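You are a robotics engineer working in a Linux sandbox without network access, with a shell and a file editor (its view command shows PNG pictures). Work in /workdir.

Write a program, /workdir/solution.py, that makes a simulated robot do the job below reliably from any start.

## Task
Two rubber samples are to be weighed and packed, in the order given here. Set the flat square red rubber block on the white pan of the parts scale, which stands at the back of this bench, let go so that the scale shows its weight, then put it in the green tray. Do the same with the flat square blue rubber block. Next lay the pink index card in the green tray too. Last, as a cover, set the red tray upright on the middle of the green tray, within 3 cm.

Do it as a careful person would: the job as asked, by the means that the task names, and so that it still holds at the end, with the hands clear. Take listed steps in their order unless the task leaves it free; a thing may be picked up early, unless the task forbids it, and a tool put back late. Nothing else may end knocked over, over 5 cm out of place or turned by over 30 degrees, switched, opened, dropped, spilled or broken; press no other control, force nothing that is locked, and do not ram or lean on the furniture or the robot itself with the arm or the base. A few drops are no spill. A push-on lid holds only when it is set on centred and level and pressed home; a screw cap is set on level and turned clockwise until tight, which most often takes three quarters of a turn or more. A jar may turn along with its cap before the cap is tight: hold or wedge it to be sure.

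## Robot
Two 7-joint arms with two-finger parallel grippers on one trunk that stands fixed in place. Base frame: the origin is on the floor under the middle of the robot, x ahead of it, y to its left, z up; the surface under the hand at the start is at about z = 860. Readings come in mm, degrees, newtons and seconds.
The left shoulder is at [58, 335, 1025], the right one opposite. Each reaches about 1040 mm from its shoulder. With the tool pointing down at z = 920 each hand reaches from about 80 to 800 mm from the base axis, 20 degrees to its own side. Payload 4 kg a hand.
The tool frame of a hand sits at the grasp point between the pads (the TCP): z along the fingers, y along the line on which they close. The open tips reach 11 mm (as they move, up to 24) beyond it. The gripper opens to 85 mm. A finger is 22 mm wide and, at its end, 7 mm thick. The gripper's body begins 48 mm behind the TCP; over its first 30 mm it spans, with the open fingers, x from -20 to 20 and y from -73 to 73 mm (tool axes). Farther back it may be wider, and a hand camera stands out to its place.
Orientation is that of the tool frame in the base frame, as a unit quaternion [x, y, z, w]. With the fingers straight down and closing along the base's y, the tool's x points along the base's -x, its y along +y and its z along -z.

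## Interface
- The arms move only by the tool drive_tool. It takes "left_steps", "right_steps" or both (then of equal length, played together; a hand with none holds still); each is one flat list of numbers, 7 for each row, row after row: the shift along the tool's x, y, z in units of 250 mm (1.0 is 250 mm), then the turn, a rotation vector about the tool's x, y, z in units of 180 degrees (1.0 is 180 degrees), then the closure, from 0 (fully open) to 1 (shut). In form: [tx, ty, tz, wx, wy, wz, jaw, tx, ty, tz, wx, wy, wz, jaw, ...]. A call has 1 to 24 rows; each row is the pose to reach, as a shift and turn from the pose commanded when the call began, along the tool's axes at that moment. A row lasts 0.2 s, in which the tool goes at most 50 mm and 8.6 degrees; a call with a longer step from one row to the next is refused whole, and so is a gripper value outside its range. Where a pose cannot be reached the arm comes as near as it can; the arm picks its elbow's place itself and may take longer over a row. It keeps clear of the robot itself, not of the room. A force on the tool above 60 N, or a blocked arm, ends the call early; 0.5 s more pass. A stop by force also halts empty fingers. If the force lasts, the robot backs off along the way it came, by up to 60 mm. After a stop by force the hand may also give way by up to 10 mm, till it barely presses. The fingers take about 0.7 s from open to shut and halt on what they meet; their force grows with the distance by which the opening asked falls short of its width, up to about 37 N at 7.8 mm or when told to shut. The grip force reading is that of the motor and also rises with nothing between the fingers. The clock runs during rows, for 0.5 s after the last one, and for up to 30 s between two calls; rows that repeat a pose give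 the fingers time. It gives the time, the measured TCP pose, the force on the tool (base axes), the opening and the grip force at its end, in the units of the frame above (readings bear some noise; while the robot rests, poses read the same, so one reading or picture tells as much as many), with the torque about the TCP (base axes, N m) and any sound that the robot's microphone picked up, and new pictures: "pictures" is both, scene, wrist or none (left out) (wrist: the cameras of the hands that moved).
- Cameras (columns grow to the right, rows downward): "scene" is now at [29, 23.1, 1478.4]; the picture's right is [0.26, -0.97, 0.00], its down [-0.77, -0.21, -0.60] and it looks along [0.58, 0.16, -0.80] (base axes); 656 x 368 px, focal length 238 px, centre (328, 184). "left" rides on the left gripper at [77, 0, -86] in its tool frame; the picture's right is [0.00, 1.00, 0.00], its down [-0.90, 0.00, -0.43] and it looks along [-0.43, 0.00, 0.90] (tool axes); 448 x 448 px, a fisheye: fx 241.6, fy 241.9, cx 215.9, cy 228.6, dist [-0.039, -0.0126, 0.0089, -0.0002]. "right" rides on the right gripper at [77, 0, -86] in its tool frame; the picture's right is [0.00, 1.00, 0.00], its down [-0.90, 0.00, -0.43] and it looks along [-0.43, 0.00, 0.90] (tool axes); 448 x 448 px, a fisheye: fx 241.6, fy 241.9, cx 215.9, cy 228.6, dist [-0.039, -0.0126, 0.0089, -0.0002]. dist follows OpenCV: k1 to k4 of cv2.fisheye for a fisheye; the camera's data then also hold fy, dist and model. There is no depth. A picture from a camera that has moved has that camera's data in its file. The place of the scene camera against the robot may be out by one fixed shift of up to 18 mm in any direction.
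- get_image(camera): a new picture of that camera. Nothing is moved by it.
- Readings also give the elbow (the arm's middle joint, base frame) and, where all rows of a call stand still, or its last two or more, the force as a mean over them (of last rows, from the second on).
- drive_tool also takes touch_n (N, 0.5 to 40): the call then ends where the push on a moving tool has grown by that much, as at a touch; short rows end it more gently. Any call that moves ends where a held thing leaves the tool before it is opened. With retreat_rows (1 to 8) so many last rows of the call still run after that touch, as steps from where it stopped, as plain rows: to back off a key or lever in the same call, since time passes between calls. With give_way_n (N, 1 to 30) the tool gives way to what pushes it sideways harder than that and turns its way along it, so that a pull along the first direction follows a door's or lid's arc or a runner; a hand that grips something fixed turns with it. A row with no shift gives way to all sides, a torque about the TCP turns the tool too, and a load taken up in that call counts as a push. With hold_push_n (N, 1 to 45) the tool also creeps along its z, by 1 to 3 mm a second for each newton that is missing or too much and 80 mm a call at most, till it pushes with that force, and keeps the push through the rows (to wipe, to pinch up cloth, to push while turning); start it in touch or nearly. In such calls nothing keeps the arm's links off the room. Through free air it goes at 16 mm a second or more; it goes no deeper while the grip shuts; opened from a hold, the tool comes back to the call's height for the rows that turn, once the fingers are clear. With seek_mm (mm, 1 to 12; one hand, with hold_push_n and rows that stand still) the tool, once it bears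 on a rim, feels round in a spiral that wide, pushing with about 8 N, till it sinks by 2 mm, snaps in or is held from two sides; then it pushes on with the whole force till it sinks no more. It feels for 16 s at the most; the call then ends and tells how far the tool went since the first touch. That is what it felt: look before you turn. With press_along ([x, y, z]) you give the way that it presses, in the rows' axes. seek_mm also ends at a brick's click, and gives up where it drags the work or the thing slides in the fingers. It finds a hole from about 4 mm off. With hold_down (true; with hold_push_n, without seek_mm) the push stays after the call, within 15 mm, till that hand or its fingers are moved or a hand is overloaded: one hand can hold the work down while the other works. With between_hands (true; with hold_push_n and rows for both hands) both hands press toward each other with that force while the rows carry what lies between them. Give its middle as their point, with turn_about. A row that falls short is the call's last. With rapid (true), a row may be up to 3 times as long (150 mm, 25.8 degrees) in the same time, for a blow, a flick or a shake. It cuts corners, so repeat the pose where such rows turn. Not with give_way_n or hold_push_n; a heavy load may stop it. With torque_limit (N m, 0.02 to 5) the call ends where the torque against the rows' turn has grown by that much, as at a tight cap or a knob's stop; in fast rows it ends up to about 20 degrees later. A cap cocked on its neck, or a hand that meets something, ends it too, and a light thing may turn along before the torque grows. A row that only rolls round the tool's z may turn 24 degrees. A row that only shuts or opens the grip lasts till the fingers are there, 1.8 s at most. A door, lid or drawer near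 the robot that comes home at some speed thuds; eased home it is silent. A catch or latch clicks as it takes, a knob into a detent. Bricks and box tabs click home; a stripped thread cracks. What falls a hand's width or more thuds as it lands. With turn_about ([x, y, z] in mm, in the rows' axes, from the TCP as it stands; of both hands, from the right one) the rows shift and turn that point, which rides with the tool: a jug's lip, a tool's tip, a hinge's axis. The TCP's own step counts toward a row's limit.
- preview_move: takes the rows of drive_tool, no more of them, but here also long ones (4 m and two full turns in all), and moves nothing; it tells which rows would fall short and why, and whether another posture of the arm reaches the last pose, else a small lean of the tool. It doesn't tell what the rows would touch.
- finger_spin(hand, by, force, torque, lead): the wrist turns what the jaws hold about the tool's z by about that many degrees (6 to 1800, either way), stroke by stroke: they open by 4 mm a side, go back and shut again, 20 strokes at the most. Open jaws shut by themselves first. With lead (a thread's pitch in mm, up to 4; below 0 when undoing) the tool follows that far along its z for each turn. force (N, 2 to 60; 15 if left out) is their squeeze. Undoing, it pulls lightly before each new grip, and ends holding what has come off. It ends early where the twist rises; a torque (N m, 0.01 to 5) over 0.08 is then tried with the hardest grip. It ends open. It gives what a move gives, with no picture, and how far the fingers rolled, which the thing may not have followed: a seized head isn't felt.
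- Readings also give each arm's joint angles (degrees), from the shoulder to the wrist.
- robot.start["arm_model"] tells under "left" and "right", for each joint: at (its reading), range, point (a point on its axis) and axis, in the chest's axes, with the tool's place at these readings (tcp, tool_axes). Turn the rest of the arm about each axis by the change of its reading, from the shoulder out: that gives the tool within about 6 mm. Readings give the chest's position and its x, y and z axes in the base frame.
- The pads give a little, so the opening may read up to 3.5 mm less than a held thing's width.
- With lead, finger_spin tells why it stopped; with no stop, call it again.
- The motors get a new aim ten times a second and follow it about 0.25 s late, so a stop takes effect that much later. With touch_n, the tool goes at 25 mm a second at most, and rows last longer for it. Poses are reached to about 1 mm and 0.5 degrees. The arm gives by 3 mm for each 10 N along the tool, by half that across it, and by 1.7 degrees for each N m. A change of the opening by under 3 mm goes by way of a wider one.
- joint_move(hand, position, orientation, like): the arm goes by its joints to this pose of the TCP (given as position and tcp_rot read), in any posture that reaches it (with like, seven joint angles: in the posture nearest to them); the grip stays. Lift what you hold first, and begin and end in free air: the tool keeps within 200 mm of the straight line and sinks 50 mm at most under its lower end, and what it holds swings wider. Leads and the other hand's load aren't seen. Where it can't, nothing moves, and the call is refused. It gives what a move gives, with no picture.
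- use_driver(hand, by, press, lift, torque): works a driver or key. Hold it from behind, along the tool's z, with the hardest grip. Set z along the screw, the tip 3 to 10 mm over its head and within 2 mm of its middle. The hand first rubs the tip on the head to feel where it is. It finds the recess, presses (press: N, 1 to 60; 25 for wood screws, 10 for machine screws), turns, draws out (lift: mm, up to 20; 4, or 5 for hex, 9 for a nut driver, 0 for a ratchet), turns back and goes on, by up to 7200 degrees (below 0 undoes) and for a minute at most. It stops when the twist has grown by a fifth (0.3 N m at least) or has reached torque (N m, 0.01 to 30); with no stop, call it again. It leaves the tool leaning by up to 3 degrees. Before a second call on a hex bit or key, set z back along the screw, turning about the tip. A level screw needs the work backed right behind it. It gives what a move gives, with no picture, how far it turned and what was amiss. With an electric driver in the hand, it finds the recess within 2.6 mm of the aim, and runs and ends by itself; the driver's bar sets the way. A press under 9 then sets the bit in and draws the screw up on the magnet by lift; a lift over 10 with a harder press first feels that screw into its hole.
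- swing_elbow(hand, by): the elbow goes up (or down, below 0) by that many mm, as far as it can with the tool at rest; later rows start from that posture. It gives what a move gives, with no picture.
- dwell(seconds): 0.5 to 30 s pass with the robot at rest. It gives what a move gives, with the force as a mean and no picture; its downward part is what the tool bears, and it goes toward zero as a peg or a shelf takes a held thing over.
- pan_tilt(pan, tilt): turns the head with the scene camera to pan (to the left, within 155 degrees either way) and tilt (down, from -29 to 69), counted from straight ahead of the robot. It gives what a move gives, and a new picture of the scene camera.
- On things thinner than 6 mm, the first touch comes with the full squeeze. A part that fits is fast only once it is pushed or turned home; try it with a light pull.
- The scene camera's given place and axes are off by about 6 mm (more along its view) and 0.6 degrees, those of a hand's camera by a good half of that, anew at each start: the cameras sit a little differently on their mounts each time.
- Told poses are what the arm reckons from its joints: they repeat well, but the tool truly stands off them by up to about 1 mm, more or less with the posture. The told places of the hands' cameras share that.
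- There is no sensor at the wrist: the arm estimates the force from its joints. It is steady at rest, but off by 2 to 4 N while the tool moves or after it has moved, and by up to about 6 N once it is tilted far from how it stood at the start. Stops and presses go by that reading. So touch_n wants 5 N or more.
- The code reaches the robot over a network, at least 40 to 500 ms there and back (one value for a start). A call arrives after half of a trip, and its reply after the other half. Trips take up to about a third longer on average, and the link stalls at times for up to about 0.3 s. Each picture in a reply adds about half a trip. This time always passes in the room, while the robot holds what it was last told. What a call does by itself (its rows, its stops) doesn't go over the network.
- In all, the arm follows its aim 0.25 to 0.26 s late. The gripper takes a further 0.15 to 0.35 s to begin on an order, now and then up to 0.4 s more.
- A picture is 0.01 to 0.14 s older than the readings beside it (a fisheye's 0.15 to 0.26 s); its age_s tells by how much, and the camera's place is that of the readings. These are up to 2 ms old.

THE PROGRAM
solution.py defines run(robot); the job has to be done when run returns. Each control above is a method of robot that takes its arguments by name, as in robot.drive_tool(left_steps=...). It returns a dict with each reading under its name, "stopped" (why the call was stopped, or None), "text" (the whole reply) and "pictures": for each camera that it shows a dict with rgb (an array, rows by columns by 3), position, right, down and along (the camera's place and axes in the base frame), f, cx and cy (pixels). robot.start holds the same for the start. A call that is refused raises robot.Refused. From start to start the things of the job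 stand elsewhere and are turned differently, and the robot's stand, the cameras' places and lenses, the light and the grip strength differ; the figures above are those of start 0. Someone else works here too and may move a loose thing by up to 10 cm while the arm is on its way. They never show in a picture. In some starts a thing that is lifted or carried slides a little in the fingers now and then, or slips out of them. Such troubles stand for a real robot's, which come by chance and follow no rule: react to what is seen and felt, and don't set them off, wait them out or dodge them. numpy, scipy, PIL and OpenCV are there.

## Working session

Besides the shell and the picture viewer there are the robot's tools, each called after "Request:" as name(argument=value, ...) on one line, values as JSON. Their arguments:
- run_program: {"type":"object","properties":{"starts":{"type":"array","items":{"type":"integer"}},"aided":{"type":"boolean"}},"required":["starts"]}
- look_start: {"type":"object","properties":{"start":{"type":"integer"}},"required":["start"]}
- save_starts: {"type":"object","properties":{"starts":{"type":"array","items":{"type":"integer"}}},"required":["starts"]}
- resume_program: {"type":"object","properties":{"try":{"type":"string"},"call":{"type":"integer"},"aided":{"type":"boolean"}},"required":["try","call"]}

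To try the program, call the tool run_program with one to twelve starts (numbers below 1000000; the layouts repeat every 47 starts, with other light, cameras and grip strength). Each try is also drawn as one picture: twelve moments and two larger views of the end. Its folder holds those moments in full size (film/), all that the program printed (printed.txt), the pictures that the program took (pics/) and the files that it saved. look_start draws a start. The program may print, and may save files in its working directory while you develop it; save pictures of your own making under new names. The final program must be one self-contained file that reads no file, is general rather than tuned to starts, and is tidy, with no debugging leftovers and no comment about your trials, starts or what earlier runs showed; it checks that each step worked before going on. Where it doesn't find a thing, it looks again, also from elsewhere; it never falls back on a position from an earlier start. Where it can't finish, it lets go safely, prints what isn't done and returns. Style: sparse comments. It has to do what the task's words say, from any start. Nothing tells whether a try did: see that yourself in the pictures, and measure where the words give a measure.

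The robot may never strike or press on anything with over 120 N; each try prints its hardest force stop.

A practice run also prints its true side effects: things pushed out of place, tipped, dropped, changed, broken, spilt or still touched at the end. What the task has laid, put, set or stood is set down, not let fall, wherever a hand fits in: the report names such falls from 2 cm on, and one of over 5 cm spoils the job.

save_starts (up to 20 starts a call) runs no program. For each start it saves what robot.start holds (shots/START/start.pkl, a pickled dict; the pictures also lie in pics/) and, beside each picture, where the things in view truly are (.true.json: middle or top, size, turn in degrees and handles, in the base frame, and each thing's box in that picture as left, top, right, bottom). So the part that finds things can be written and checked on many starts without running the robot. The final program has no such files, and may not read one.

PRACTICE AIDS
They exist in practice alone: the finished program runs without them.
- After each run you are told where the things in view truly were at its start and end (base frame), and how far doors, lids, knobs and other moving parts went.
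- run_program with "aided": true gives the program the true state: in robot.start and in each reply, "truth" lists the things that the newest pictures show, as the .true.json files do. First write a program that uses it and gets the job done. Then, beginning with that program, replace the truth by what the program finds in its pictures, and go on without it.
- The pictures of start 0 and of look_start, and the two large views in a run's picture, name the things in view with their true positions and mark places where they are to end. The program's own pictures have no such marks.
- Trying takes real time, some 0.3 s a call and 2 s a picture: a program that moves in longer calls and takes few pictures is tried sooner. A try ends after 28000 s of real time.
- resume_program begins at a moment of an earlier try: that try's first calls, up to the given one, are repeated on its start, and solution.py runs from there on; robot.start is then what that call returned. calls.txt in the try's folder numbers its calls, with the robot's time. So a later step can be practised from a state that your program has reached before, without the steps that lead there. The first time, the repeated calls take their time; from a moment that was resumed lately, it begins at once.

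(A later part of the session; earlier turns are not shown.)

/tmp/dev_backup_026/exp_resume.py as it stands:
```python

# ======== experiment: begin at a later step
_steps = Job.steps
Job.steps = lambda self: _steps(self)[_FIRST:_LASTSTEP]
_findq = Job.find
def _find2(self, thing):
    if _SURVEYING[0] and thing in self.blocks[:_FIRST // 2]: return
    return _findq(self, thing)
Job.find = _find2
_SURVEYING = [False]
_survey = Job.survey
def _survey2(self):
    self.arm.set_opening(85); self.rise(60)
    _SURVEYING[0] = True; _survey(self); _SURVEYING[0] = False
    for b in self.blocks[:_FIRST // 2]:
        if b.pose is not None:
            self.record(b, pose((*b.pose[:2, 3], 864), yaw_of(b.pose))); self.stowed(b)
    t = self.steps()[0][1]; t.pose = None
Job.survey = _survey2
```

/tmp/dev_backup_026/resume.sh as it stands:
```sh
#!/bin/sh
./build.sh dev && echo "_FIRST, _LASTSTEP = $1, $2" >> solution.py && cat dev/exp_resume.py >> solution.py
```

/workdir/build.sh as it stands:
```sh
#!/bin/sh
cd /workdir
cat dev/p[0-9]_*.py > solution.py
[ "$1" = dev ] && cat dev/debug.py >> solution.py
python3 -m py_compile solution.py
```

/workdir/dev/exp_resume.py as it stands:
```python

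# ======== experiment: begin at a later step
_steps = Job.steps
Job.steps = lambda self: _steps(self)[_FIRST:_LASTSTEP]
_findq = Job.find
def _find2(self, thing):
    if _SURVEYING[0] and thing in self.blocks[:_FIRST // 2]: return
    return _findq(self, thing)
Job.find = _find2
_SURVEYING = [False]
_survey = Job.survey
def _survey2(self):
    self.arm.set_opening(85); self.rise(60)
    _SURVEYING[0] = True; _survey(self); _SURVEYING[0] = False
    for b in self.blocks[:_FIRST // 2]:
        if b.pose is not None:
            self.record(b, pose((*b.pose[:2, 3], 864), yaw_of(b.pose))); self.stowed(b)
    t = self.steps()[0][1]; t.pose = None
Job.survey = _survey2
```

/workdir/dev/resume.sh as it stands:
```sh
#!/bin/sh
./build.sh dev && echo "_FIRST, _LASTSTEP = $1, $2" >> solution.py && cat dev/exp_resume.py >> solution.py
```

```bash
cd /workdir; cut -c1-170 runs/028_start955/dev.txt | tail -22; echo; cut -c1-170 runs/029_start956/dev.txt
```

```text
 613.2 #36 examine index card [665.  98.] score 0.78 (672.5,94.7,895.6 y-110.8 t18.7)
 613.2 #36 FOUND index card (672.5,94.7,895.6 y-110.8 t18.7) up 0.95 err [-0.2  0.6  3.5] yaw 0.2 truetilt 21
 613.2 #36    ranked 0 []
 613.2 #36    ranked 0 []
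 613.2 #36 no grasp
 622.9 #40 track index card True (672.3,95.2,895.4 y-110.7 t19.2) err [-0.4  1.1  3.4] yaw 0.3 truetilt 21
 629.4 #42 lower ends 0.1 [-0.1, 0.5, -0.2] [21.0, 44.5, 0.2, 62.9, -0.2, 72.6, 0.2]
 634.5 #44 *** nudge index card True cpu 1.2
 653.6 #53 track green tray True (716.1,75.7,860.0 y68.9 t0.0) err [-0.9  0.7  0.5] yaw -0.1 truetilt 0
 653.6 #53 examine index card [695.  87.] score 0.86 (699.7,85.3,890.9 y68.8 t11.8)
 653.6 #53 FOUND index card (699.7,85.3,890.9 y68.8 t11.8) up 0.98 err [-0.1  1.2  4.9] yaw -0.2 truetilt 11
 653.6 #53    ranked 0 []
 653.6 #53    ranked 0 []
 653.6 #53 no grasp
 662.7 #57 track index card True (699.3,85.1,890.9 y68.8 t11.1) err [-0.5  1.1  4.9] yaw -0.2 truetilt 11
 669.0 #59 lower ends 0.3 [0.7, 0.0, -2.0] [19.8, 48.7, -2.2, 54.5, 1.7, 76.5, -0.6]
 672.9 #61 *** nudge index card True cpu 0.8
 678.3 #64 FOUND index card (700.2,84.9,880.0 y68.7 t0.0) up 1.00 err [-1.8  0.9  0. ] yaw -0.3 truetilt 0
 678.3 #64    ranked 73 [np.float64(1020.7), np.float64(1020.8), np.float64(1021.0)]
 678.3 #64    ranked 24 [np.float64(1017.0), np.float64(1017.2), np.float64(1017.2)]
 678.3 #64 no grasp
 678.3 #64 *** Done: lay the index card in the green tray

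 770.0 #18 survey cpu 4.0 [ 4.27  4.41  1.08 -0.11 -0.11  0.07] [-12.2   6.5 -10.1   0.7   0.1  -0.1] pan (536.0,-260.3,898.0 y-0.8 t0.0) edge 317.0
 770.0 #18    red block (695.3,203.8,860.0 y2.3 t0.0)
 770.0 #18    blue block (692.0,271.0,860.0 y2.7 t0.0)
 770.0 #18    index card (594.8,193.6,860.0 y92.5 t0.0)
 770.0 #18    green tray (692.2,235.8,860.0 y92.5 t0.0)
 770.0 #18    red tray (614.8,-21.9,860.0 y11.2 t0.0)
 778.6 #21 FOUND index card (593.0,191.9,860.0 y93.7 t0.0) up 1.00 err [-1.  -1.1  0. ] yaw 0.7 truetilt 0
 778.6 #21    ranked 0 []
 778.6 #21    ranked 2 [np.float64(1124.7), np.float64(1126.8)]
 778.6 #21 no grasp
 778.6 #21 roomier (593.0,191.9,860.0 y93.7 t0.0) (556.0,191.9,860.0 y93.7 t0.0)
 784.8 #25 track index card True (588.8,191.7,860.0 y93.0 t0.0) err [-5.2 -1.3  0. ] yaw 0.0 truetilt 0
 788.5 #27    stop stopped in row 8 (left hand): the force on the tool changed by as much as was asked; the commanded pose now li [593.1, 191.6, 884.2] [-0.2, 0.2, 1.8] 4
 790.6 #27 lower ends -0.6 [-0.2, 0.2, 1.8] [20.0, 40.9, 10.1, 77.7, -7.4, 62.2, -12.6]
 794.3 #29 *** nudge index card True cpu 0.9
 799.3 #32 FOUND index card (565.2,191.7,860.0 y93.1 t0.0) up 1.00 err [ 0.2 -0.3  0. ] yaw 0.1 truetilt 0
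 799.3 #32    ranked 0 []
 799.3 #32    ranked 5 [np.float64(1.8), np.float64(2.7), np.float64(2.8)]
 799.3 #33 grasp index card (565.2,191.7,874.6 y-86.9 t0.0) open 85.0 detour flush cost 0.0 cpu 0.3
 806.4 #36 track index card True (564.1,192.3,860.0 y93.1 t0.0) err [-0.9  0.3  0. ] yaw 0.1 truetilt 0
 809.3 #38 track index card True (564.0,192.0,860.0 y93.2 t0.0) err [-1.  0.  0.] yaw 0.2 truetilt 0
 811.8 #41    stop stopped in row 10 (left hand): the force on the tool changed by as much as was asked; the commanded pose now l [563.8, 191.8, 870.8] [0.1, 0.2, 1.0] 85
 814.3 #41 lower ends -3.8 [0.1, 0.2, 1.0] [8.6, 38.9, -10.7, 85.4, 7.7, 56.2, 65.7]
 820.5 #44 *** Setback: the fingers did not get hold of the index card.
 828.4 #48 FOUND index card (559.7,191.4,860.0 y92.9 t0.0) up 1.00 err [ 0.7 -0.6  0. ] yaw -0.1 truetilt 0
 828.4 #48    ranked 0 []
 828.4 #48    ranked 5 [np.float64(2.8), np.float64(3.7), np.float64(3.8)]
 828.4 #49 grasp index card (559.7,191.4,874.6 y92.9 t0.0) open 85.0 detour flush cost 0.0 cpu 0.3
 837.4 #53 track index card True (560.7,193.2,860.0 y92.9 t0.0) err [1.7 1.2 0. ] yaw -0.1 truetilt 0
 840.3 #55 track index card True (561.0,193.0,860.0 y92.9 t0.0) err [2. 1. 0.] yaw -0.1 truetilt 0
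 842.9 #58    stop stopped in row 10 (left hand): the force on the tool changed by as much as was asked; the commanded pose now l [561.2, 193.0, 870.7] [0.9, 0.0, 0.6] 85
 845.4 #58 lower ends -3.9 [0.9, 0.0, 0.6] [31.6, 39.7, 27.8, 87.0, -20.6, 58.3, -91.2]
 847.1 #60 placement (550.0,286.9,874.4 y90.0 t0.2) thing (550.0,287.0,860.0 y90.0 t0.0) cpu 0.1
 847.1 #60 route [561. 193. 874. 273.] [554. 249. 888.] [550. 287. 882. 270.] top 888 cpu 0.1
 856.9 #66 track index card True (551.4,286.3,860.0 y89.8 t0.0) err [1.4 1.3 0. ] yaw -0.2 truetilt 0
 856.9 #66    ranked 15 [np.float64(7.9), np.float64(8.2), np.float64(8.9)]
 856.9 #67 grasp index card (551.5,339.3,864.6 y-90.2 t0.0) open 85.0   cost 4.0 cpu 0.2
 869.5 #72 track index card True (549.2,285.2,860.0 y89.9 t0.0) err [-0.8  0.2  0. ] yaw -0.1 truetilt 0
 872.4 #74 track index card True (549.1,284.9,860.0 y89.9 t0.0) err [-0.9 -0.1  0. ] yaw -0.1 truetilt 0
 877.3 #77 lower ends 0.3 [1.1, -0.2, 0.5] [-8.7, 36.1, -12.2, 92.6, 9.3, 52.4, 83.1]
 881.2 #80 hold index card (548.6,284.7,891.9 y90.0 t0.2) err [-1.4 -0.3  1.9] yaw 0.0 truetilt 0 open 75.6
 881.2 #81 placement (690.3,289.3,882.3 y-87.5 t0.2) thing (692.2,235.8,880.0 y92.5 t0.0) cpu 0.0
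 881.2 #81 route [549. 338. 894.  90.] [605. 239. 919.] [690. 289. 912.  92.] top 919 cpu 0.2
 886.1 #83 hold index card (692.1,235.7,910.5 y92.4 t0.5) err [-0.9 -0.3  1.5] yaw 0.4 truetilt 0 open 75.6
 886.1 #83 track green tray True (690.4,233.8,860.0 y92.6 t0.0) err [-0.6 -1.2  0.5] yaw -0.4 truetilt 0
 886.1 #84 placement (688.4,287.0,882.6 y-87.5 t0.2) thing (690.4,233.8,880.0 y92.6 t0.0) cpu 0.0
 889.6 #87    stop stopped in row 6 (left hand): the force on the tool changed by as much as was asked; the commanded pose now li [688.7, 287.1, 884.7] [2.0, -0.5, 1.8] 7
 891.3 #87 lower ends 2.1 [2.0, -0.5, 1.8] [-1.0, 52.5, -11.8, 54.8, 9.6, 73.8, 78.7]
 897.4 #91 track green tray True (690.2,234.5,860.0 y92.7 t0.0) err [-0.8 -0.5  0.5] yaw -0.3 truetilt 0
 897.4 #91 track index card True (690.5,233.9,880.0 y92.4 t0.0) err [-0.5 -0.1  0. ] yaw 0.4 truetilt 0
 897.4 #91 *** Done: lay the index card in the green tray
```

```bash
cd /workdir; grep -c "flush" runs/01[6-9]_*/dev.txt runs/02*/dev.txt 2>/dev/null | awk -F: '{s+=$2} END {print s, "flush grasps chosen"}'; grep -l "did not get hold of the index" runs/01[6-9]_*/dev.txt runs/02*/dev.txt runs/019*/printed.txt 2>/dev/null; sed -n 38,46p runs/029_start956/joints.txt; dev/resume.sh 1 2; sed -n 1,200p runs/022_start963/dev.txt | grep -n "FORCED\|FOUND\|Setback" | head -12
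```

```text
40 flush grasps chosen
runs/021_start983/dev.txt
runs/022_start956/dev.txt
runs/029_start956/dev.txt
42 drive_tool [564.5, 191.3, 877.2] [8.5, 38.8, -10.9, 84.2, 7.5, 57.8, 66.0] [320.0, 297.1, 1354.1]
43 drive_tool [564.6, 191.4, 879.3] [8.5, 38.7, -10.9, 84.0, 7.5, 58.3, 66.0] [320.0, 297.1, 1354.1]
44 drive_tool [564.1, 192.0, 920.9] [8.2, 35.5, -11.4, 81.4, 7.1, 63.6, 66.3] [301.0, 301.1, 1368.0]
45 drive_tool [563.2, 192.4, 980.5] [8.0, 32.3, -12.0, 75.4, 6.4, 72.7, 66.9] [281.9, 304.1, 1381.0]
46 drive_tool [563.2, 192.3, 980.4] [8.0, 32.3, -12.0, 75.4, 6.4, 72.7, 66.9] [281.9, 304.1, 1381.0]
47 drive_tool [564.2, 191.8, 1060.1] [17.4, 29.5, 4.1, 64.4, -2.0, 85.9, 2.4] [259.9, 273.1, 1390.9]
48 drive_tool [564.2, 191.8, 1059.9] [17.4, 29.5, 4.1, 64.4, -2.0, 85.9, 2.4] [259.9, 273.1, 1390.9]
50 drive_tool [564.3, 191.8, 1059.9] [17.4, 29.5, 4.1, 64.4, -2.0, 85.9, 2.4] [259.9, 273.1, 1390.9]
51 drive_tool [561.9, 191.3, 951.8] [25.2, 33.2, 16.8, 79.3, -9.9, 68.9, -51.0] [272.9, 236.0, 1376.0]
34: 123.5 #64 *** FORCED DROP red block (572.1,-21.0,908.7 y-49.4 t1.2) opening 0.0
35: 124.7 #65 *** Setback: the red block slipped out of the fingers.
37: 146.2 #75 FOUND red block (552.4,-76.2,860.0 y126.5 t0.0) up 1.00 err [ 0.4 -1.2  0. ] yaw 0.5 truetilt 0
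46: 179.1 #91 *** FORCED DROP red block (637.6,157.9,909.2 y154.0 t0.3) opening 0.0
47: 180.3 #92 *** Setback: the red block slipped out of the fingers.
50: 201.4 #102 FOUND red block (653.0,163.1,880.2 y-120.2 t4.2) up -1.00 err [ 0.4 -1.   0.3] yaw 1.8 truetilt 180
57: 233.4 #114 *** Setback: the fingers did not get hold of the red block.
60: 256.8 #124 FOUND red block (650.7,162.2,878.1 y58.7 t9.1) up -0.99 err [-0.1 -0.8 -1.8] yaw -0.3 truetilt 180
77: 338.5 #154 *** Setback: the fingers did not get hold of the red block.
80: 361.5 #164 FOUND red block (649.5,163.1,878.5 y-31.0 t9.5) up -0.99 err [-0.7 -0.3 -1.4] yaw -0.0 truetilt 180
97: 435.2 #193 *** Setback: the fingers did not get hold of the red block.
100: 458.0 #203 FOUND red block (648.1,163.9,879.4 y-119.9 t9.8) up -0.99 err [-0.1 -0.4 -0.5] yaw 0.1 truetilt 180
```

Request:
resume_program(try="022_start963", call=93, aided=true)

```text
start 963: the program ran to its end; ended at 378 s after 95 calls; force stops 0; side effects: none; picture: runs/030_start963/film.png
truly, at the start (base frame, mm): rubber sample middle [815.0, 259.0, 868.0], turned -63.0 degrees; parts scale pan top [485.0, -255.0, 898.0], turned 180.0 degrees; green parts tray middle [608.0, 173.0, 877.0], turned -27.0 degrees; rubber sample middle [320.0, 266.0, 868.0], turned -27.0 degrees; index card middle [434.0, 148.0, 861.0], turned 149.0 degrees; red parts tray middle [364.0, 28.0, 877.0], turned -93.0 degrees; parts scale power switch middle [358.0, -188.0, 927.0], turned to 44.0 degrees (shut 0.0, open 44.0); parts scale tare button middle [305.0, -189.0, 917.0], slid to -0.0 (shut 0.0, open 3.0); parts scale load cell middle [485.0, -255.0, 895.0], slid to 0.0 (shut -1.0, open 4.0); parts scale hold button middle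 [252.0, -189.0, 917.0], slid to -0.0 (shut 0.0, open 3.0); nose cone middle [240.0, 1.0, 897.0], turned 177.0 degrees; servo tester pulse dial middle [693.0, -186.0, 921.0], turned to 0.0 degrees (shut 0.0, open 100.0); rubber stamp middle [240.0, 100.0, 899.0], turned 180.0 degrees; servo tester power switch middle [773.0, -180.0, 920.0], turned to -0.0 degrees (shut 0.0, open 44.0); servo middle [760.0, -9.0, 878.0], turned 175.0 degrees; servo tester middle [770.0, -230.0, 920.0], turned 180.0 degrees
truly, at the end (base frame, mm): rubber sample middle [581.0, 187.0, 872.0], turned 79.0 degrees; parts scale pan top [485.0, -255.0, 898.0], turned 180.0 degrees; green parts tray middle [608.0, 173.0, 877.0], turned -27.0 degrees; rubber sample middle [320.0, 266.0, 868.0], turned -27.0 degrees; index card middle [434.0, 148.0, 861.0], turned 149.0 degrees; red parts tray middle [364.0, 28.0, 877.0], turned -93.0 degrees; parts scale plug middle [285.0, -496.0, 960.0], turned 180.0 degrees; servo middle [760.0, -9.0, 878.0], turned 175.0 degrees; servo middle [840.0, -9.0, 878.0], turned -173.0 degrees; parts scale cord middle [295.0, -414.0, 874.0]; rubber stamp middle [240.0, 100.0, 899.0], turned 180.0 degrees; servo tester pulse dial middle [693.0, -186.0, 921.0], turned to 0.0 degrees (shut 0.0, open 100.0); servo middle [920.0, -9.0, 878.0], turned -178.0 degrees; nose cone middle [240.0, 1.0, 897.0], turned 177.0 degrees; parts scale power switch middle [358.0, -188.0, 927.0], turned to 44.0 degrees (shut 0.0, open 44.0)
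truly, parts that move: parts scale power switch turns from 0 (shut) to 44 (open) degrees: 44 at the start, 44 to 44 on the way, 44 at the end; parts scale tare button slides from 0 (shut) to 3 (open) mm: -0 at the start, -0 to -0 on the way, -0 at the end; parts scale load cell slides from -1 (shut) to 4 (open) mm: 0 at the start, 0 to 0.2 on the way, -0 at the end; parts scale hold button slides from 0 (shut) to 3 (open) mm: -0 at the start, -0 to -0 on the way, -0 at the end; servo tester pulse dial turns from 0 (shut) to 100 (open) degrees: 0 at the start, 0 to 0 on the way, 0 at the end; servo tester power switch turns from 0 (shut) to 44 (open) degrees: -0 at the start, -0 to -0 on the way, -0 at the end; hardness tester ram slides from 0 (shut) to 46 (open) mm: 0 at the start, 0 to 0 on the way, 0 at the end; hardness tester lever turns from 0 (shut) to 72 (open) degrees: -0 at the start, -0 to -0 on the way, -0 at the end
```

```bash
cd /workdir; ./build.sh dev && cat dev/exp_chaos.py >> solution.py; python3 -c "import solution"
```

```text
(no output)
```

Request:
run_program(starts=[955,956,963,965,967,968], aided=true)

```text
start 955: the program ran to its end; ended at 1714 s after 888 calls; force stops 0; side effects: rubber tipped; picture: runs/031_start955/film.png
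truly, at the start (base frame, mm): rubber sample middle [863.0, 181.0, 868.0], turned 135.0 degrees; parts scale pan top [485.0, -255.0, 898.0], turned -180.0 degrees; green parts tray middle [717.0, 75.0, 877.0], turned 69.0 degrees; rubber sample middle [373.0, 114.0, 868.0], turned 91.0 degrees; index card middle [362.0, 221.0, 861.0], turned -97.0 degrees; red parts tray middle [418.0, -42.0, 877.0], turned 24.0 degrees; parts scale power switch middle [358.0, -188.0, 927.0], turned to 44.0 degrees (shut 0.0, open 44.0); parts scale tare button middle [305.0, -189.0, 917.0], slid to -0.0 (shut 0.0, open 3.0); parts scale hold button middle [252.0, -189.0, 917.0], slid to -0.0 (shut 0.0, open 3.0); rubber stamp middle [240.0, 100.0, 899.0], turned -180.0 degrees; nose cone middle [240.0, -84.0, 897.0], turned 177.0 degrees; parts scale load cell middle [485.0, -255.0, 895.0], slid to 0.0 (shut -1.0, open 4.0); parts scale cord middle [296.0, -414.0, 874.0]; servo tester pulse dial middle [693.0, -186.0, 921.0], turned to 0.0 degrees (shut 0.0, open 100.0); parts scale plug middle [285.0, -496.0, 960.0], turned 180.0 degrees
truly, at the end (base frame, mm): rubber sample middle [771.0, 35.0, 872.0], turned 163.0 degrees; parts scale pan top [485.0, -255.0, 898.0], turned -180.0 degrees; green parts tray middle [758.0, 56.0, 877.0], turned 71.0 degrees; rubber sample middle [567.0, 101.0, 882.0], turned 90.0 degrees; index card middle [362.0, 221.0, 861.0], turned -97.0 degrees; red parts tray middle [418.0, -42.0, 877.0], turned 24.0 degrees; parts scale plug middle [285.0, -496.0, 960.0], turned 180.0 degrees; servo middle [760.0, -94.0, 878.0], turned 175.0 degrees; servo tester pulse dial middle [693.0, -186.0, 921.0], turned to 0.0 degrees (shut 0.0, open 100.0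); parts scale cord middle [296.0, -414.0, 874.0]; rubber stamp middle [240.0, 100.0, 899.0], turned -180.0 degrees; servo tester power switch middle [773.0, -179.0, 920.0], turned to -0.0 degrees (shut 0.0, open 44.0); servo middle [840.0, -94.0, 878.0], turned -173.0 degrees; parts scale power switch middle [358.0, -188.0, 927.0], turned to 44.0 degrees (shut 0.0, open 44.0); parts scale load cell middle [485.0, -255.0, 895.0], slid to -0.0 (shut -1.0, open 4.0); nose cone middle [240.0, -84.0, 897.0], turned 177.0 degrees
truly, parts that move: parts scale power switch turns from 0 (shut) to 44 (open) degrees: 44 at the start, 44 to 44 on the way, 44 at the end; parts scale tare button slides from 0 (shut) to 3 (open) mm: -0 at the start, -0 to -0 on the way, -0 at the end; parts scale hold button slides from 0 (shut) to 3 (open) mm: -0 at the start, -0 to -0 on the way, -0 at the end; parts scale load cell slides from -1 (shut) to 4 (open) mm: 0 at the start, 0 to 0.2 on the way, -0 at the end; servo tester pulse dial turns from 0 (shut) to 100 (open) degrees: 0 at the start, 0 to 0 on the way, 0 at the end; servo tester power switch turns from 0 (shut) to 44 (open) degrees: -0 at the start, -0 to -0 on the way, -0 at the end; hardness tester zero button slides from 0 (shut) to 3 (open) mm: -0 at the start, -0 to -0 on the way, -0 at the end; hardness tester ram slides from 0 (shut) to 46 (open) mm: 0 at the start, 0 to 0 on the way, 0 at the end
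Setback: the blue block slipped out of the fingers.
Setback: the blue block slipped out of the fingers.
Setback: the blue block slipped out of the fingers.
Setback: the blue block could not be set down.
Setback: the blue block could not be set down.
Setback: the blue block could not be set down.
Setback: the blue block could not be set down.
Setback: the blue block could not be set down.
Setback: the blue block could not be set down.
Setback: the blue block could not be set down.
Setback: the blue block could not be set down.
Not done: put the blue block in the green tray; lay the index card in the green tray; set the red tray on the green tray

start 956: the program ran to its end; ended at 818 s after 457 calls; force stops 0; side effects: none; picture: runs/031_start956/film.png
truly, at the start (base frame, mm): rubber sample middle [829.0, 194.0, 868.0], turned 3.0 degrees; parts scale pan top [535.0, -255.0, 898.0], turned 180.0 degrees; green parts tray middle [691.0, 235.0, 877.0], turned 93.0 degrees; rubber sample middle [279.0, 271.0, 868.0], turned 32.0 degrees; index card middle [456.0, 229.0, 861.0], turned 75.0 degrees; red parts tray middle [614.0, -22.0, 877.0], turned -169.0 degrees; parts scale power switch middle [408.0, -188.0, 927.0], turned to 44.0 degrees (shut 0.0, open 44.0); parts scale tare button middle [355.0, -189.0, 917.0], slid to -0.0 (shut 0.0, open 3.0); parts scale hold button middle [302.0, -189.0, 917.0], slid to -0.0 (shut 0.0, open 3.0); nose cone middle [290.0, 22.0, 897.0], turned 177.0 degrees; parts scale load cell middle [535.0, -255.0, 895.0], slid to 0.0 (shut -1.0, open 4.0); rubber stamp middle [290.0, 100.0, 899.0], turned 180.0 degrees; servo tester pulse dial middle [743.0, -186.0, 921.0], turned to 0.0 degrees (shut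 0.0, open 100.0); servo middle [810.0, 12.0, 878.0], turned 175.0 degrees; servo tester power switch middle [823.0, -180.0, 920.0], turned to -0.0 degrees (shut 0.0, open 44.0); parts scale cord middle [345.0, -414.0, 874.0]
truly, at the end (base frame, mm): parts scale pan top [535.0, -255.0, 898.0], turned 180.0 degrees; green parts tray middle [691.0, 235.0, 877.0], turned 93.0 degrees; red parts tray middle [692.0, 234.0, 912.0], turned -87.0 degrees; parts scale plug middle [335.0, -496.0, 960.0], turned 180.0 degrees; servo middle [810.0, 12.0, 878.0], turned 175.0 degrees; servo middle [890.0, 12.0, 878.0], turned -173.0 degrees; parts scale cord middle [345.0, -414.0, 874.0]; servo middle [970.0, 12.0, 878.0], turned -178.0 degrees; servo tester pulse dial middle [743.0, -186.0, 921.0], turned to 0.0 degrees (shut 0.0, open 100.0)
truly, parts that move: parts scale power switch turns from 0 (shut) to 44 (open) degrees: 44 at the start, 44 to 44 on the way, 44 at the end; parts scale tare button slides from 0 (shut) to 3 (open) mm: -0 at the start, -0 to -0 on the way, -0 at the end; parts scale hold button slides from 0 (shut) to 3 (open) mm: -0 at the start, -0 to -0 on the way, -0 at the end; parts scale load cell slides from -1 (shut) to 4 (open) mm: 0 at the start, 0 to 0.2 on the way, -0 at the end; servo tester pulse dial turns from 0 (shut) to 100 (open) degrees: 0 at the start, 0 to 0 on the way, 0 at the end; servo tester power switch turns from 0 (shut) to 44 (open) degrees: -0 at the start, -0 to -0 on the way, -0 at the end; preparation bench spare motor drawer slides from 0 (shut) to 328 (open) mm: 0 at the start, 0 to 0 on the way, 0 at the end; hardness tester zero button slides from 0 (shut) to 3 (open) mm: -0 at the start, -0 to -0 on the way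, -0 at the end
Setback: the red block slipped out of the fingers.
Setback: the red block slipped out of the fingers.
Setback: the blue block slipped out of the fingers.
Setback: the blue block slipped out of the fingers.
Setback: the index card slipped out of the fingers.
Setback: the index card slipped out of the fingers.
Setback: the red tray slipped out of the fingers.

start 963: the program ran to its end; ended at 874 s after 486 calls; force stops 0; side effects: none; picture: runs/031_start963/film.png
truly, at the start (base frame, mm): rubber sample middle [815.0, 259.0, 868.0], turned -63.0 degrees; parts scale pan top [485.0, -255.0, 898.0], turned 180.0 degrees; green parts tray middle [608.0, 173.0, 877.0], turned -27.0 degrees; rubber sample middle [320.0, 266.0, 868.0], turned -27.0 degrees; index card middle [434.0, 148.0, 861.0], turned 149.0 degrees; red parts tray middle [364.0, 28.0, 877.0], turned -93.0 degrees; parts scale power switch middle [358.0, -188.0, 927.0], turned to 44.0 degrees (shut 0.0, open 44.0); parts scale tare button middle [305.0, -189.0, 917.0], slid to -0.0 (shut 0.0, open 3.0); parts scale load cell middle [485.0, -255.0, 895.0], slid to 0.0 (shut -1.0, open 4.0); parts scale hold button middle [252.0, -189.0, 917.0], slid to -0.0 (shut 0.0, open 3.0); nose cone middle [240.0, 1.0, 897.0], turned 177.0 degrees; servo tester pulse dial middle [693.0, -186.0, 921.0], turned to 0.0 degrees (shut 0.0, open 100.0); rubber stamp middle [240.0, 100.0, 899.0], turned 180.0 degrees; servo tester power switch middle [773.0, -180.0, 920.0], turned to -0.0 degrees (shut 0.0, open 44.0); servo middle [760.0, -9.0, 878.0], turned 175.0 degrees; servo tester middle [770.0, -230.0, 920.0], turned 180.0 degrees
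truly, at the end (base frame, mm): parts scale pan top [485.0, -255.0, 898.0], turned 180.0 degrees; green parts tray middle [608.0, 172.0, 877.0], turned -27.0 degrees; red parts tray middle [608.0, 172.0, 912.0], turned -27.0 degrees; parts scale plug middle [285.0, -496.0, 960.0], turned 180.0 degrees; servo middle [760.0, -9.0, 878.0], turned 175.0 degrees; servo middle [840.0, -9.0, 878.0], turned -173.0 degrees; servo tester pulse dial middle [693.0, -186.0, 921.0], turned to 0.0 degrees (shut 0.0, open 100.0); parts scale cord middle [295.0, -414.0, 874.0]; rubber stamp middle [240.0, 100.0, 899.0], turned 180.0 degrees; nose cone middle [240.0, 1.0, 897.0], turned 177.0 degrees; parts scale power switch middle [358.0, -188.0, 927.0], turned to 44.0 degrees (shut 0.0, open 44.0); servo middle [920.0, -9.0, 878.0], turned -178.0 degrees; parts scale load cell middle [485.0, -255.0, 895.0], slid to -0.0 (shut -1.0, open 4.0); servo tester middle [770.0, -230.0, 920.0], turned 180.0 degrees; parts scale tare button middle [305.0, -189.0, 917.0], slid to -0.0 (shut 0.0, open 3.0)
truly, parts that move: parts scale power switch turns from 0 (shut) to 44 (open) degrees: 44 at the start, 44 to 44 on the way, 44 at the end; parts scale tare button slides from 0 (shut) to 3 (open) mm: -0 at the start, -0 to -0 on the way, -0 at the end; parts scale load cell slides from -1 (shut) to 4 (open) mm: 0 at the start, 0 to 0.2 on the way, -0 at the end; parts scale hold button slides from 0 (shut) to 3 (open) mm: -0 at the start, -0 to -0 on the way, -0 at the end; servo tester pulse dial turns from 0 (shut) to 100 (open) degrees: 0 at the start, 0 to 0 on the way, 0 at the end; servo tester power switch turns from 0 (shut) to 44 (open) degrees: -0 at the start, -0 to -0 on the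 way, -0 at the end; hardness tester zero button slides from 0 (shut) to 3 (open) mm: -0 at the start, -0 to -0 on the way, -0 at the end; hardness tester ram slides from 0 (shut) to 46 (open) mm: 0 at the start, 0 to 0 on the way, 0 at the end
Setback: the red block slipped out of the fingers.
Setback: the red block slipped out of the fingers.
Setback: the blue block slipped out of the fingers.
Setback: the blue block slipped out of the fingers.
Setback: the index card slipped out of the fingers.
Setback: the index card slipped out of the fingers.
Setback: the index card slipped out of the fingers.
Setback: the red tray slipped out of the fingers.
Setback: the red tray slipped out of the fingers.

start 965: the program ran to its end; ended at 870 s after 462 calls; force stops 0; side effects: none; picture: runs/031_start965/film.png
truly, at the start (base frame, mm): rubber sample middle [912.0, 211.0, 868.0], turned -33.0 degrees; parts scale pan top [535.0, -305.0, 898.0], turned 180.0 degrees; green parts tray middle [706.0, 148.0, 877.0], turned 118.0 degrees; rubber sample middle [479.0, 96.0, 868.0], turned 159.0 degrees; index card middle [359.0, 163.0, 861.0], turned -20.0 degrees; red parts tray middle [630.0, -78.0, 877.0], turned 98.0 degrees; parts scale power switch middle [408.0, -238.0, 927.0], turned to 44.0 degrees (shut 0.0, open 44.0); parts scale tare button middle [355.0, -239.0, 917.0], slid to -0.0 (shut 0.0, open 3.0); nose cone middle [328.0, -90.0, 897.0], turned 177.0 degrees; parts scale hold button middle [302.0, -239.0, 917.0], slid to -0.0 (shut 0.0, open 3.0); parts scale load cell middle [535.0, -305.0, 895.0], slid to 0.0 (shut -1.0, open 4.0); rubber stamp middle [290.0, 50.0, 899.0], turned 180.0 degrees; servo tester pulse dial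 middle [743.0, -236.0, 921.0], turned to 0.0 degrees (shut 0.0, open 100.0); parts scale cord middle [345.0, -464.0, 874.0]; servo tester power switch middle [823.0, -230.0, 920.0], turned to -0.0 degrees (shut 0.0, open 44.0); servo tester middle [820.0, -280.0, 920.0], turned 180.0 degrees
truly, at the end (base frame, mm): parts scale pan top [535.0, -305.0, 898.0], turned 180.0 degrees; green parts tray middle [714.0, 160.0, 877.0], turned 124.0 degrees; red parts tray middle [714.0, 159.0, 912.0], turned 124.0 degrees; parts scale plug middle [335.0, -546.0, 960.0], turned 180.0 degrees; parts scale cord middle [345.0, -464.0, 874.0]; servo middle [848.0, -100.0, 878.0], turned 175.0 degrees; servo middle [928.0, -100.0, 878.0], turned -173.0 degrees; servo tester pulse dial middle [743.0, -236.0, 921.0], turned to 0.0 degrees (shut 0.0, open 100.0); rubber stamp middle [290.0, 50.0, 899.0], turned 180.0 degrees; parts scale hold button middle [302.0, -239.0, 917.0], slid to -0.0 (shut 0.0, open 3.0); parts scale tare button middle [355.0, -239.0, 917.0], slid to -0.0 (shut 0.0, open 3.0); nose cone middle [328.0, -90.0, 897.0], turned 177.0 degrees
truly, parts that move: parts scale power switch turns from 0 (shut) to 44 (open) degrees: 44 at the start, 44 to 44 on the way, 44 at the end; parts scale tare button slides from 0 (shut) to 3 (open) mm: -0 at the start, -0 to -0 on the way, -0 at the end; parts scale hold button slides from 0 (shut) to 3 (open) mm: -0 at the start, -0 to -0 on the way, -0 at the end; parts scale load cell slides from -1 (shut) to 4 (open) mm: 0 at the start, 0 to 0.2 on the way, -0 at the end; servo tester pulse dial turns from 0 (shut) to 100 (open) degrees: 0 at the start, 0 to 0 on the way, 0 at the end; servo tester power switch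 turns from 0 (shut) to 44 (open) degrees: -0 at the start, -0 to -0 on the way, -0 at the end
Setback: the red block slipped out of the fingers.
Setback: the red block slipped out of the fingers.
Setback: the blue block slipped out of the fingers.
Setback: the blue block slipped out of the fingers.
Setback: the index card slipped out of the fingers.
Setback: the index card slipped out of the fingers.
Setback: the fingers did not get hold of the index card.
Setback: the red tray slipped out of the fingers.
Setback: the arm was stopped on its way (the held thing left the tool).

start 967: the program ran to its end; ended at 713 s after 419 calls; force stops 0; side effects: none; picture: runs/031_start967/film.png
truly, at the start (base frame, mm): rubber sample middle [845.0, 275.0, 868.0], turned 167.0 degrees; parts scale pan top [485.0, -255.0, 898.0], turned 180.0 degrees; green parts tray middle [574.0, 66.0, 877.0], turned 66.0 degrees; rubber sample middle [330.0, 172.0, 868.0], turned -51.0 degrees; index card middle [469.0, 264.0, 861.0], turned -13.0 degrees; red parts tray middle [383.0, -10.0, 877.0], turned -89.0 degrees; parts scale power switch middle [358.0, -188.0, 927.0], turned to 44.0 degrees (shut 0.0, open 44.0); parts scale tare button middle [305.0, -189.0, 917.0], slid to -0.0 (shut 0.0, open 3.0); parts scale hold button middle [252.0, -189.0, 917.0], slid to -0.0 (shut 0.0, open 3.0); nose cone middle [267.0, -40.0, 897.0], turned 177.0 degrees; parts scale load cell middle [485.0, -255.0, 895.0], slid to 0.0 (shut -1.0, open 4.0); rubber stamp middle [240.0, 100.0, 899.0], turned 180.0 degrees; parts scale cord middle [295.0, -414.0, 874.0]; parts scale plug middle [285.0, -496.0, 960.0], turned 180.0 degrees; servo tester pulse dial middle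 [693.0, -186.0, 921.0], turned to 0.0 degrees (shut 0.0, open 100.0)
truly, at the end (base frame, mm): parts scale pan top [485.0, -255.0, 898.0], turned 180.0 degrees; green parts tray middle [575.0, 66.0, 877.0], turned 66.0 degrees; red parts tray middle [576.0, 66.0, 912.0], turned -114.0 degrees; parts scale plug middle [285.0, -496.0, 960.0], turned 180.0 degrees; servo middle [787.0, -50.0, 878.0], turned 175.0 degrees; parts scale cord middle [295.0, -414.0, 874.0]; servo tester pulse dial middle [693.0, -186.0, 921.0], turned to 0.0 degrees (shut 0.0, open 100.0); servo middle [867.0, -50.0, 878.0], turned -173.0 degrees; rubber stamp middle [240.0, 100.0, 899.0], turned 180.0 degrees; nose cone middle [267.0, -40.0, 897.0], turned 177.0 degrees; parts scale power switch middle [358.0, -188.0, 927.0], turned to 44.0 degrees (shut 0.0, open 44.0); servo middle [947.0, -50.0, 878.0], turned -178.0 degrees; servo tester middle [770.0, -230.0, 920.0], turned 180.0 degrees; parts scale load cell middle [485.0, -255.0, 895.0], slid to -0.0 (shut -1.0, open 4.0)
truly, parts that move: parts scale power switch turns from 0 (shut) to 44 (open) degrees: 44 at the start, 44 to 44 on the way, 44 at the end; parts scale tare button slides from 0 (shut) to 3 (open) mm: -0 at the start, -0 to -0 on the way, -0 at the end; parts scale hold button slides from 0 (shut) to 3 (open) mm: -0 at the start, -0 to -0 on the way, -0 at the end; parts scale load cell slides from -1 (shut) to 4 (open) mm: 0 at the start, 0 to 0.3 on the way, -0 at the end; servo tester pulse dial turns from 0 (shut) to 100 (open) degrees: 0 at the start, 0 to 0 on the way, 0 at the end; servo tester power switch turns from 0 (shut) to 44 (open) degrees: -0 at the start, -0 to -0 on the way, -0 at the end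; hardness tester zero button slides from 0 (shut) to 3 (open) mm: -0 at the start, -0 to -0 on the way, -0 at the end; hardness tester ram slides from 0 (shut) to 46 (open) mm: 0 at the start, 0 to 0 on the way, 0 at the end
Setback: the red block slipped out of the fingers.
Setback: the red block slipped out of the fingers.
Setback: the blue block slipped out of the fingers.
Setback: the blue block slipped out of the fingers.
Setback: the index card slipped out of the fingers.
Setback: the index card slipped out of the fingers.
Setback: the index card slipped out of the fingers.
Setback: the red tray slipped out of the fingers.
Setback: the arm was stopped on its way (the held thing left the tool).

start 968: the program ran to its end; ended at 641 s after 349 calls; force stops 0; side effects: none; picture: runs/031_start968/film.png
truly, at the start (base frame, mm): rubber sample middle [840.0, 185.0, 868.0], turned -97.0 degrees; parts scale pan top [485.0, -255.0, 898.0], turned 180.0 degrees; green parts tray middle [573.0, 92.0, 877.0], turned -37.0 degrees; rubber sample middle [394.0, 110.0, 868.0], turned 141.0 degrees; index card middle [415.0, 277.0, 861.0], turned -173.0 degrees; red parts tray middle [363.0, -74.0, 877.0], turned -10.0 degrees; parts scale power switch middle [358.0, -188.0, 927.0], turned to 44.0 degrees (shut 0.0, open 44.0); parts scale tare button middle [305.0, -189.0, 917.0], slid to -0.0 (shut 0.0, open 3.0); rubber stamp middle [240.0, 100.0, 899.0], turned 180.0 degrees; parts scale hold button middle [252.0, -189.0, 917.0], slid to -0.0 (shut 0.0, open 3.0); parts scale load cell middle [485.0, -255.0, 895.0], slid to 0.0 (shut -1.0, open 4.0); nose cone middle [195.0, -40.0, 897.0], turned 177.0 degrees; servo tester pulse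 dial middle [693.0, -186.0, 921.0], turned to 0.0 degrees (shut 0.0, open 100.0); parts scale cord middle [295.0, -414.0, 874.0]; parts scale plug middle [285.0, -496.0, 960.0], turned 180.0 degrees
truly, at the end (base frame, mm): parts scale pan top [485.0, -255.0, 898.0], turned 180.0 degrees; green parts tray middle [573.0, 92.0, 877.0], turned -37.0 degrees; red parts tray middle [574.0, 91.0, 912.0], turned -37.0 degrees; parts scale plug middle [285.0, -496.0, 960.0], turned 180.0 degrees; servo middle [715.0, -50.0, 878.0], turned 175.0 degrees; servo middle [795.0, -50.0, 878.0], turned -173.0 degrees; parts scale cord middle [295.0, -414.0, 874.0]; servo tester pulse dial middle [693.0, -186.0, 921.0], turned to 0.0 degrees (shut 0.0, open 100.0); servo middle [875.0, -50.0, 878.0], turned -178.0 degrees; rubber stamp middle [240.0, 100.0, 899.0], turned 180.0 degrees; parts scale power switch middle [358.0, -188.0, 927.0], turned to 44.0 degrees (shut 0.0, open 44.0); servo tester middle [770.0, -230.0, 920.0], turned 180.0 degrees
truly, parts that move: parts scale power switch turns from 0 (shut) to 44 (open) degrees: 44 at the start, 44 to 44 on the way, 44 at the end; parts scale tare button slides from 0 (shut) to 3 (open) mm: -0 at the start, -0 to -0 on the way, -0 at the end; parts scale hold button slides from 0 (shut) to 3 (open) mm: -0 at the start, -0 to -0 on the way, -0 at the end; parts scale load cell slides from -1 (shut) to 4 (open) mm: 0 at the start, 0 to 0.3 on the way, -0 at the end; servo tester pulse dial turns from 0 (shut) to 100 (open) degrees: 0 at the start, 0 to 0 on the way, 0 at the end; servo tester power switch turns from 0 (shut) to 44 (open) degrees: -0 at the start, -0 to -0 on the way, -0 at the end; hardness tester zero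 button slides from 0 (shut) to 3 (open) mm: -0 at the start, -0 to -0 on the way, -0 at the end; hardness tester ram slides from 0 (shut) to 46 (open) mm: 0 at the start, 0 to 0 on the way, 0 at the end
Setback: the red block slipped out of the fingers.
Setback: the red block slipped out of the fingers.
Setback: the blue block slipped out of the fingers.
Setback: the blue block slipped out of the fingers.
Setback: the index card slipped out of the fingers.
Setback: the index card slipped out of the fingers.
```

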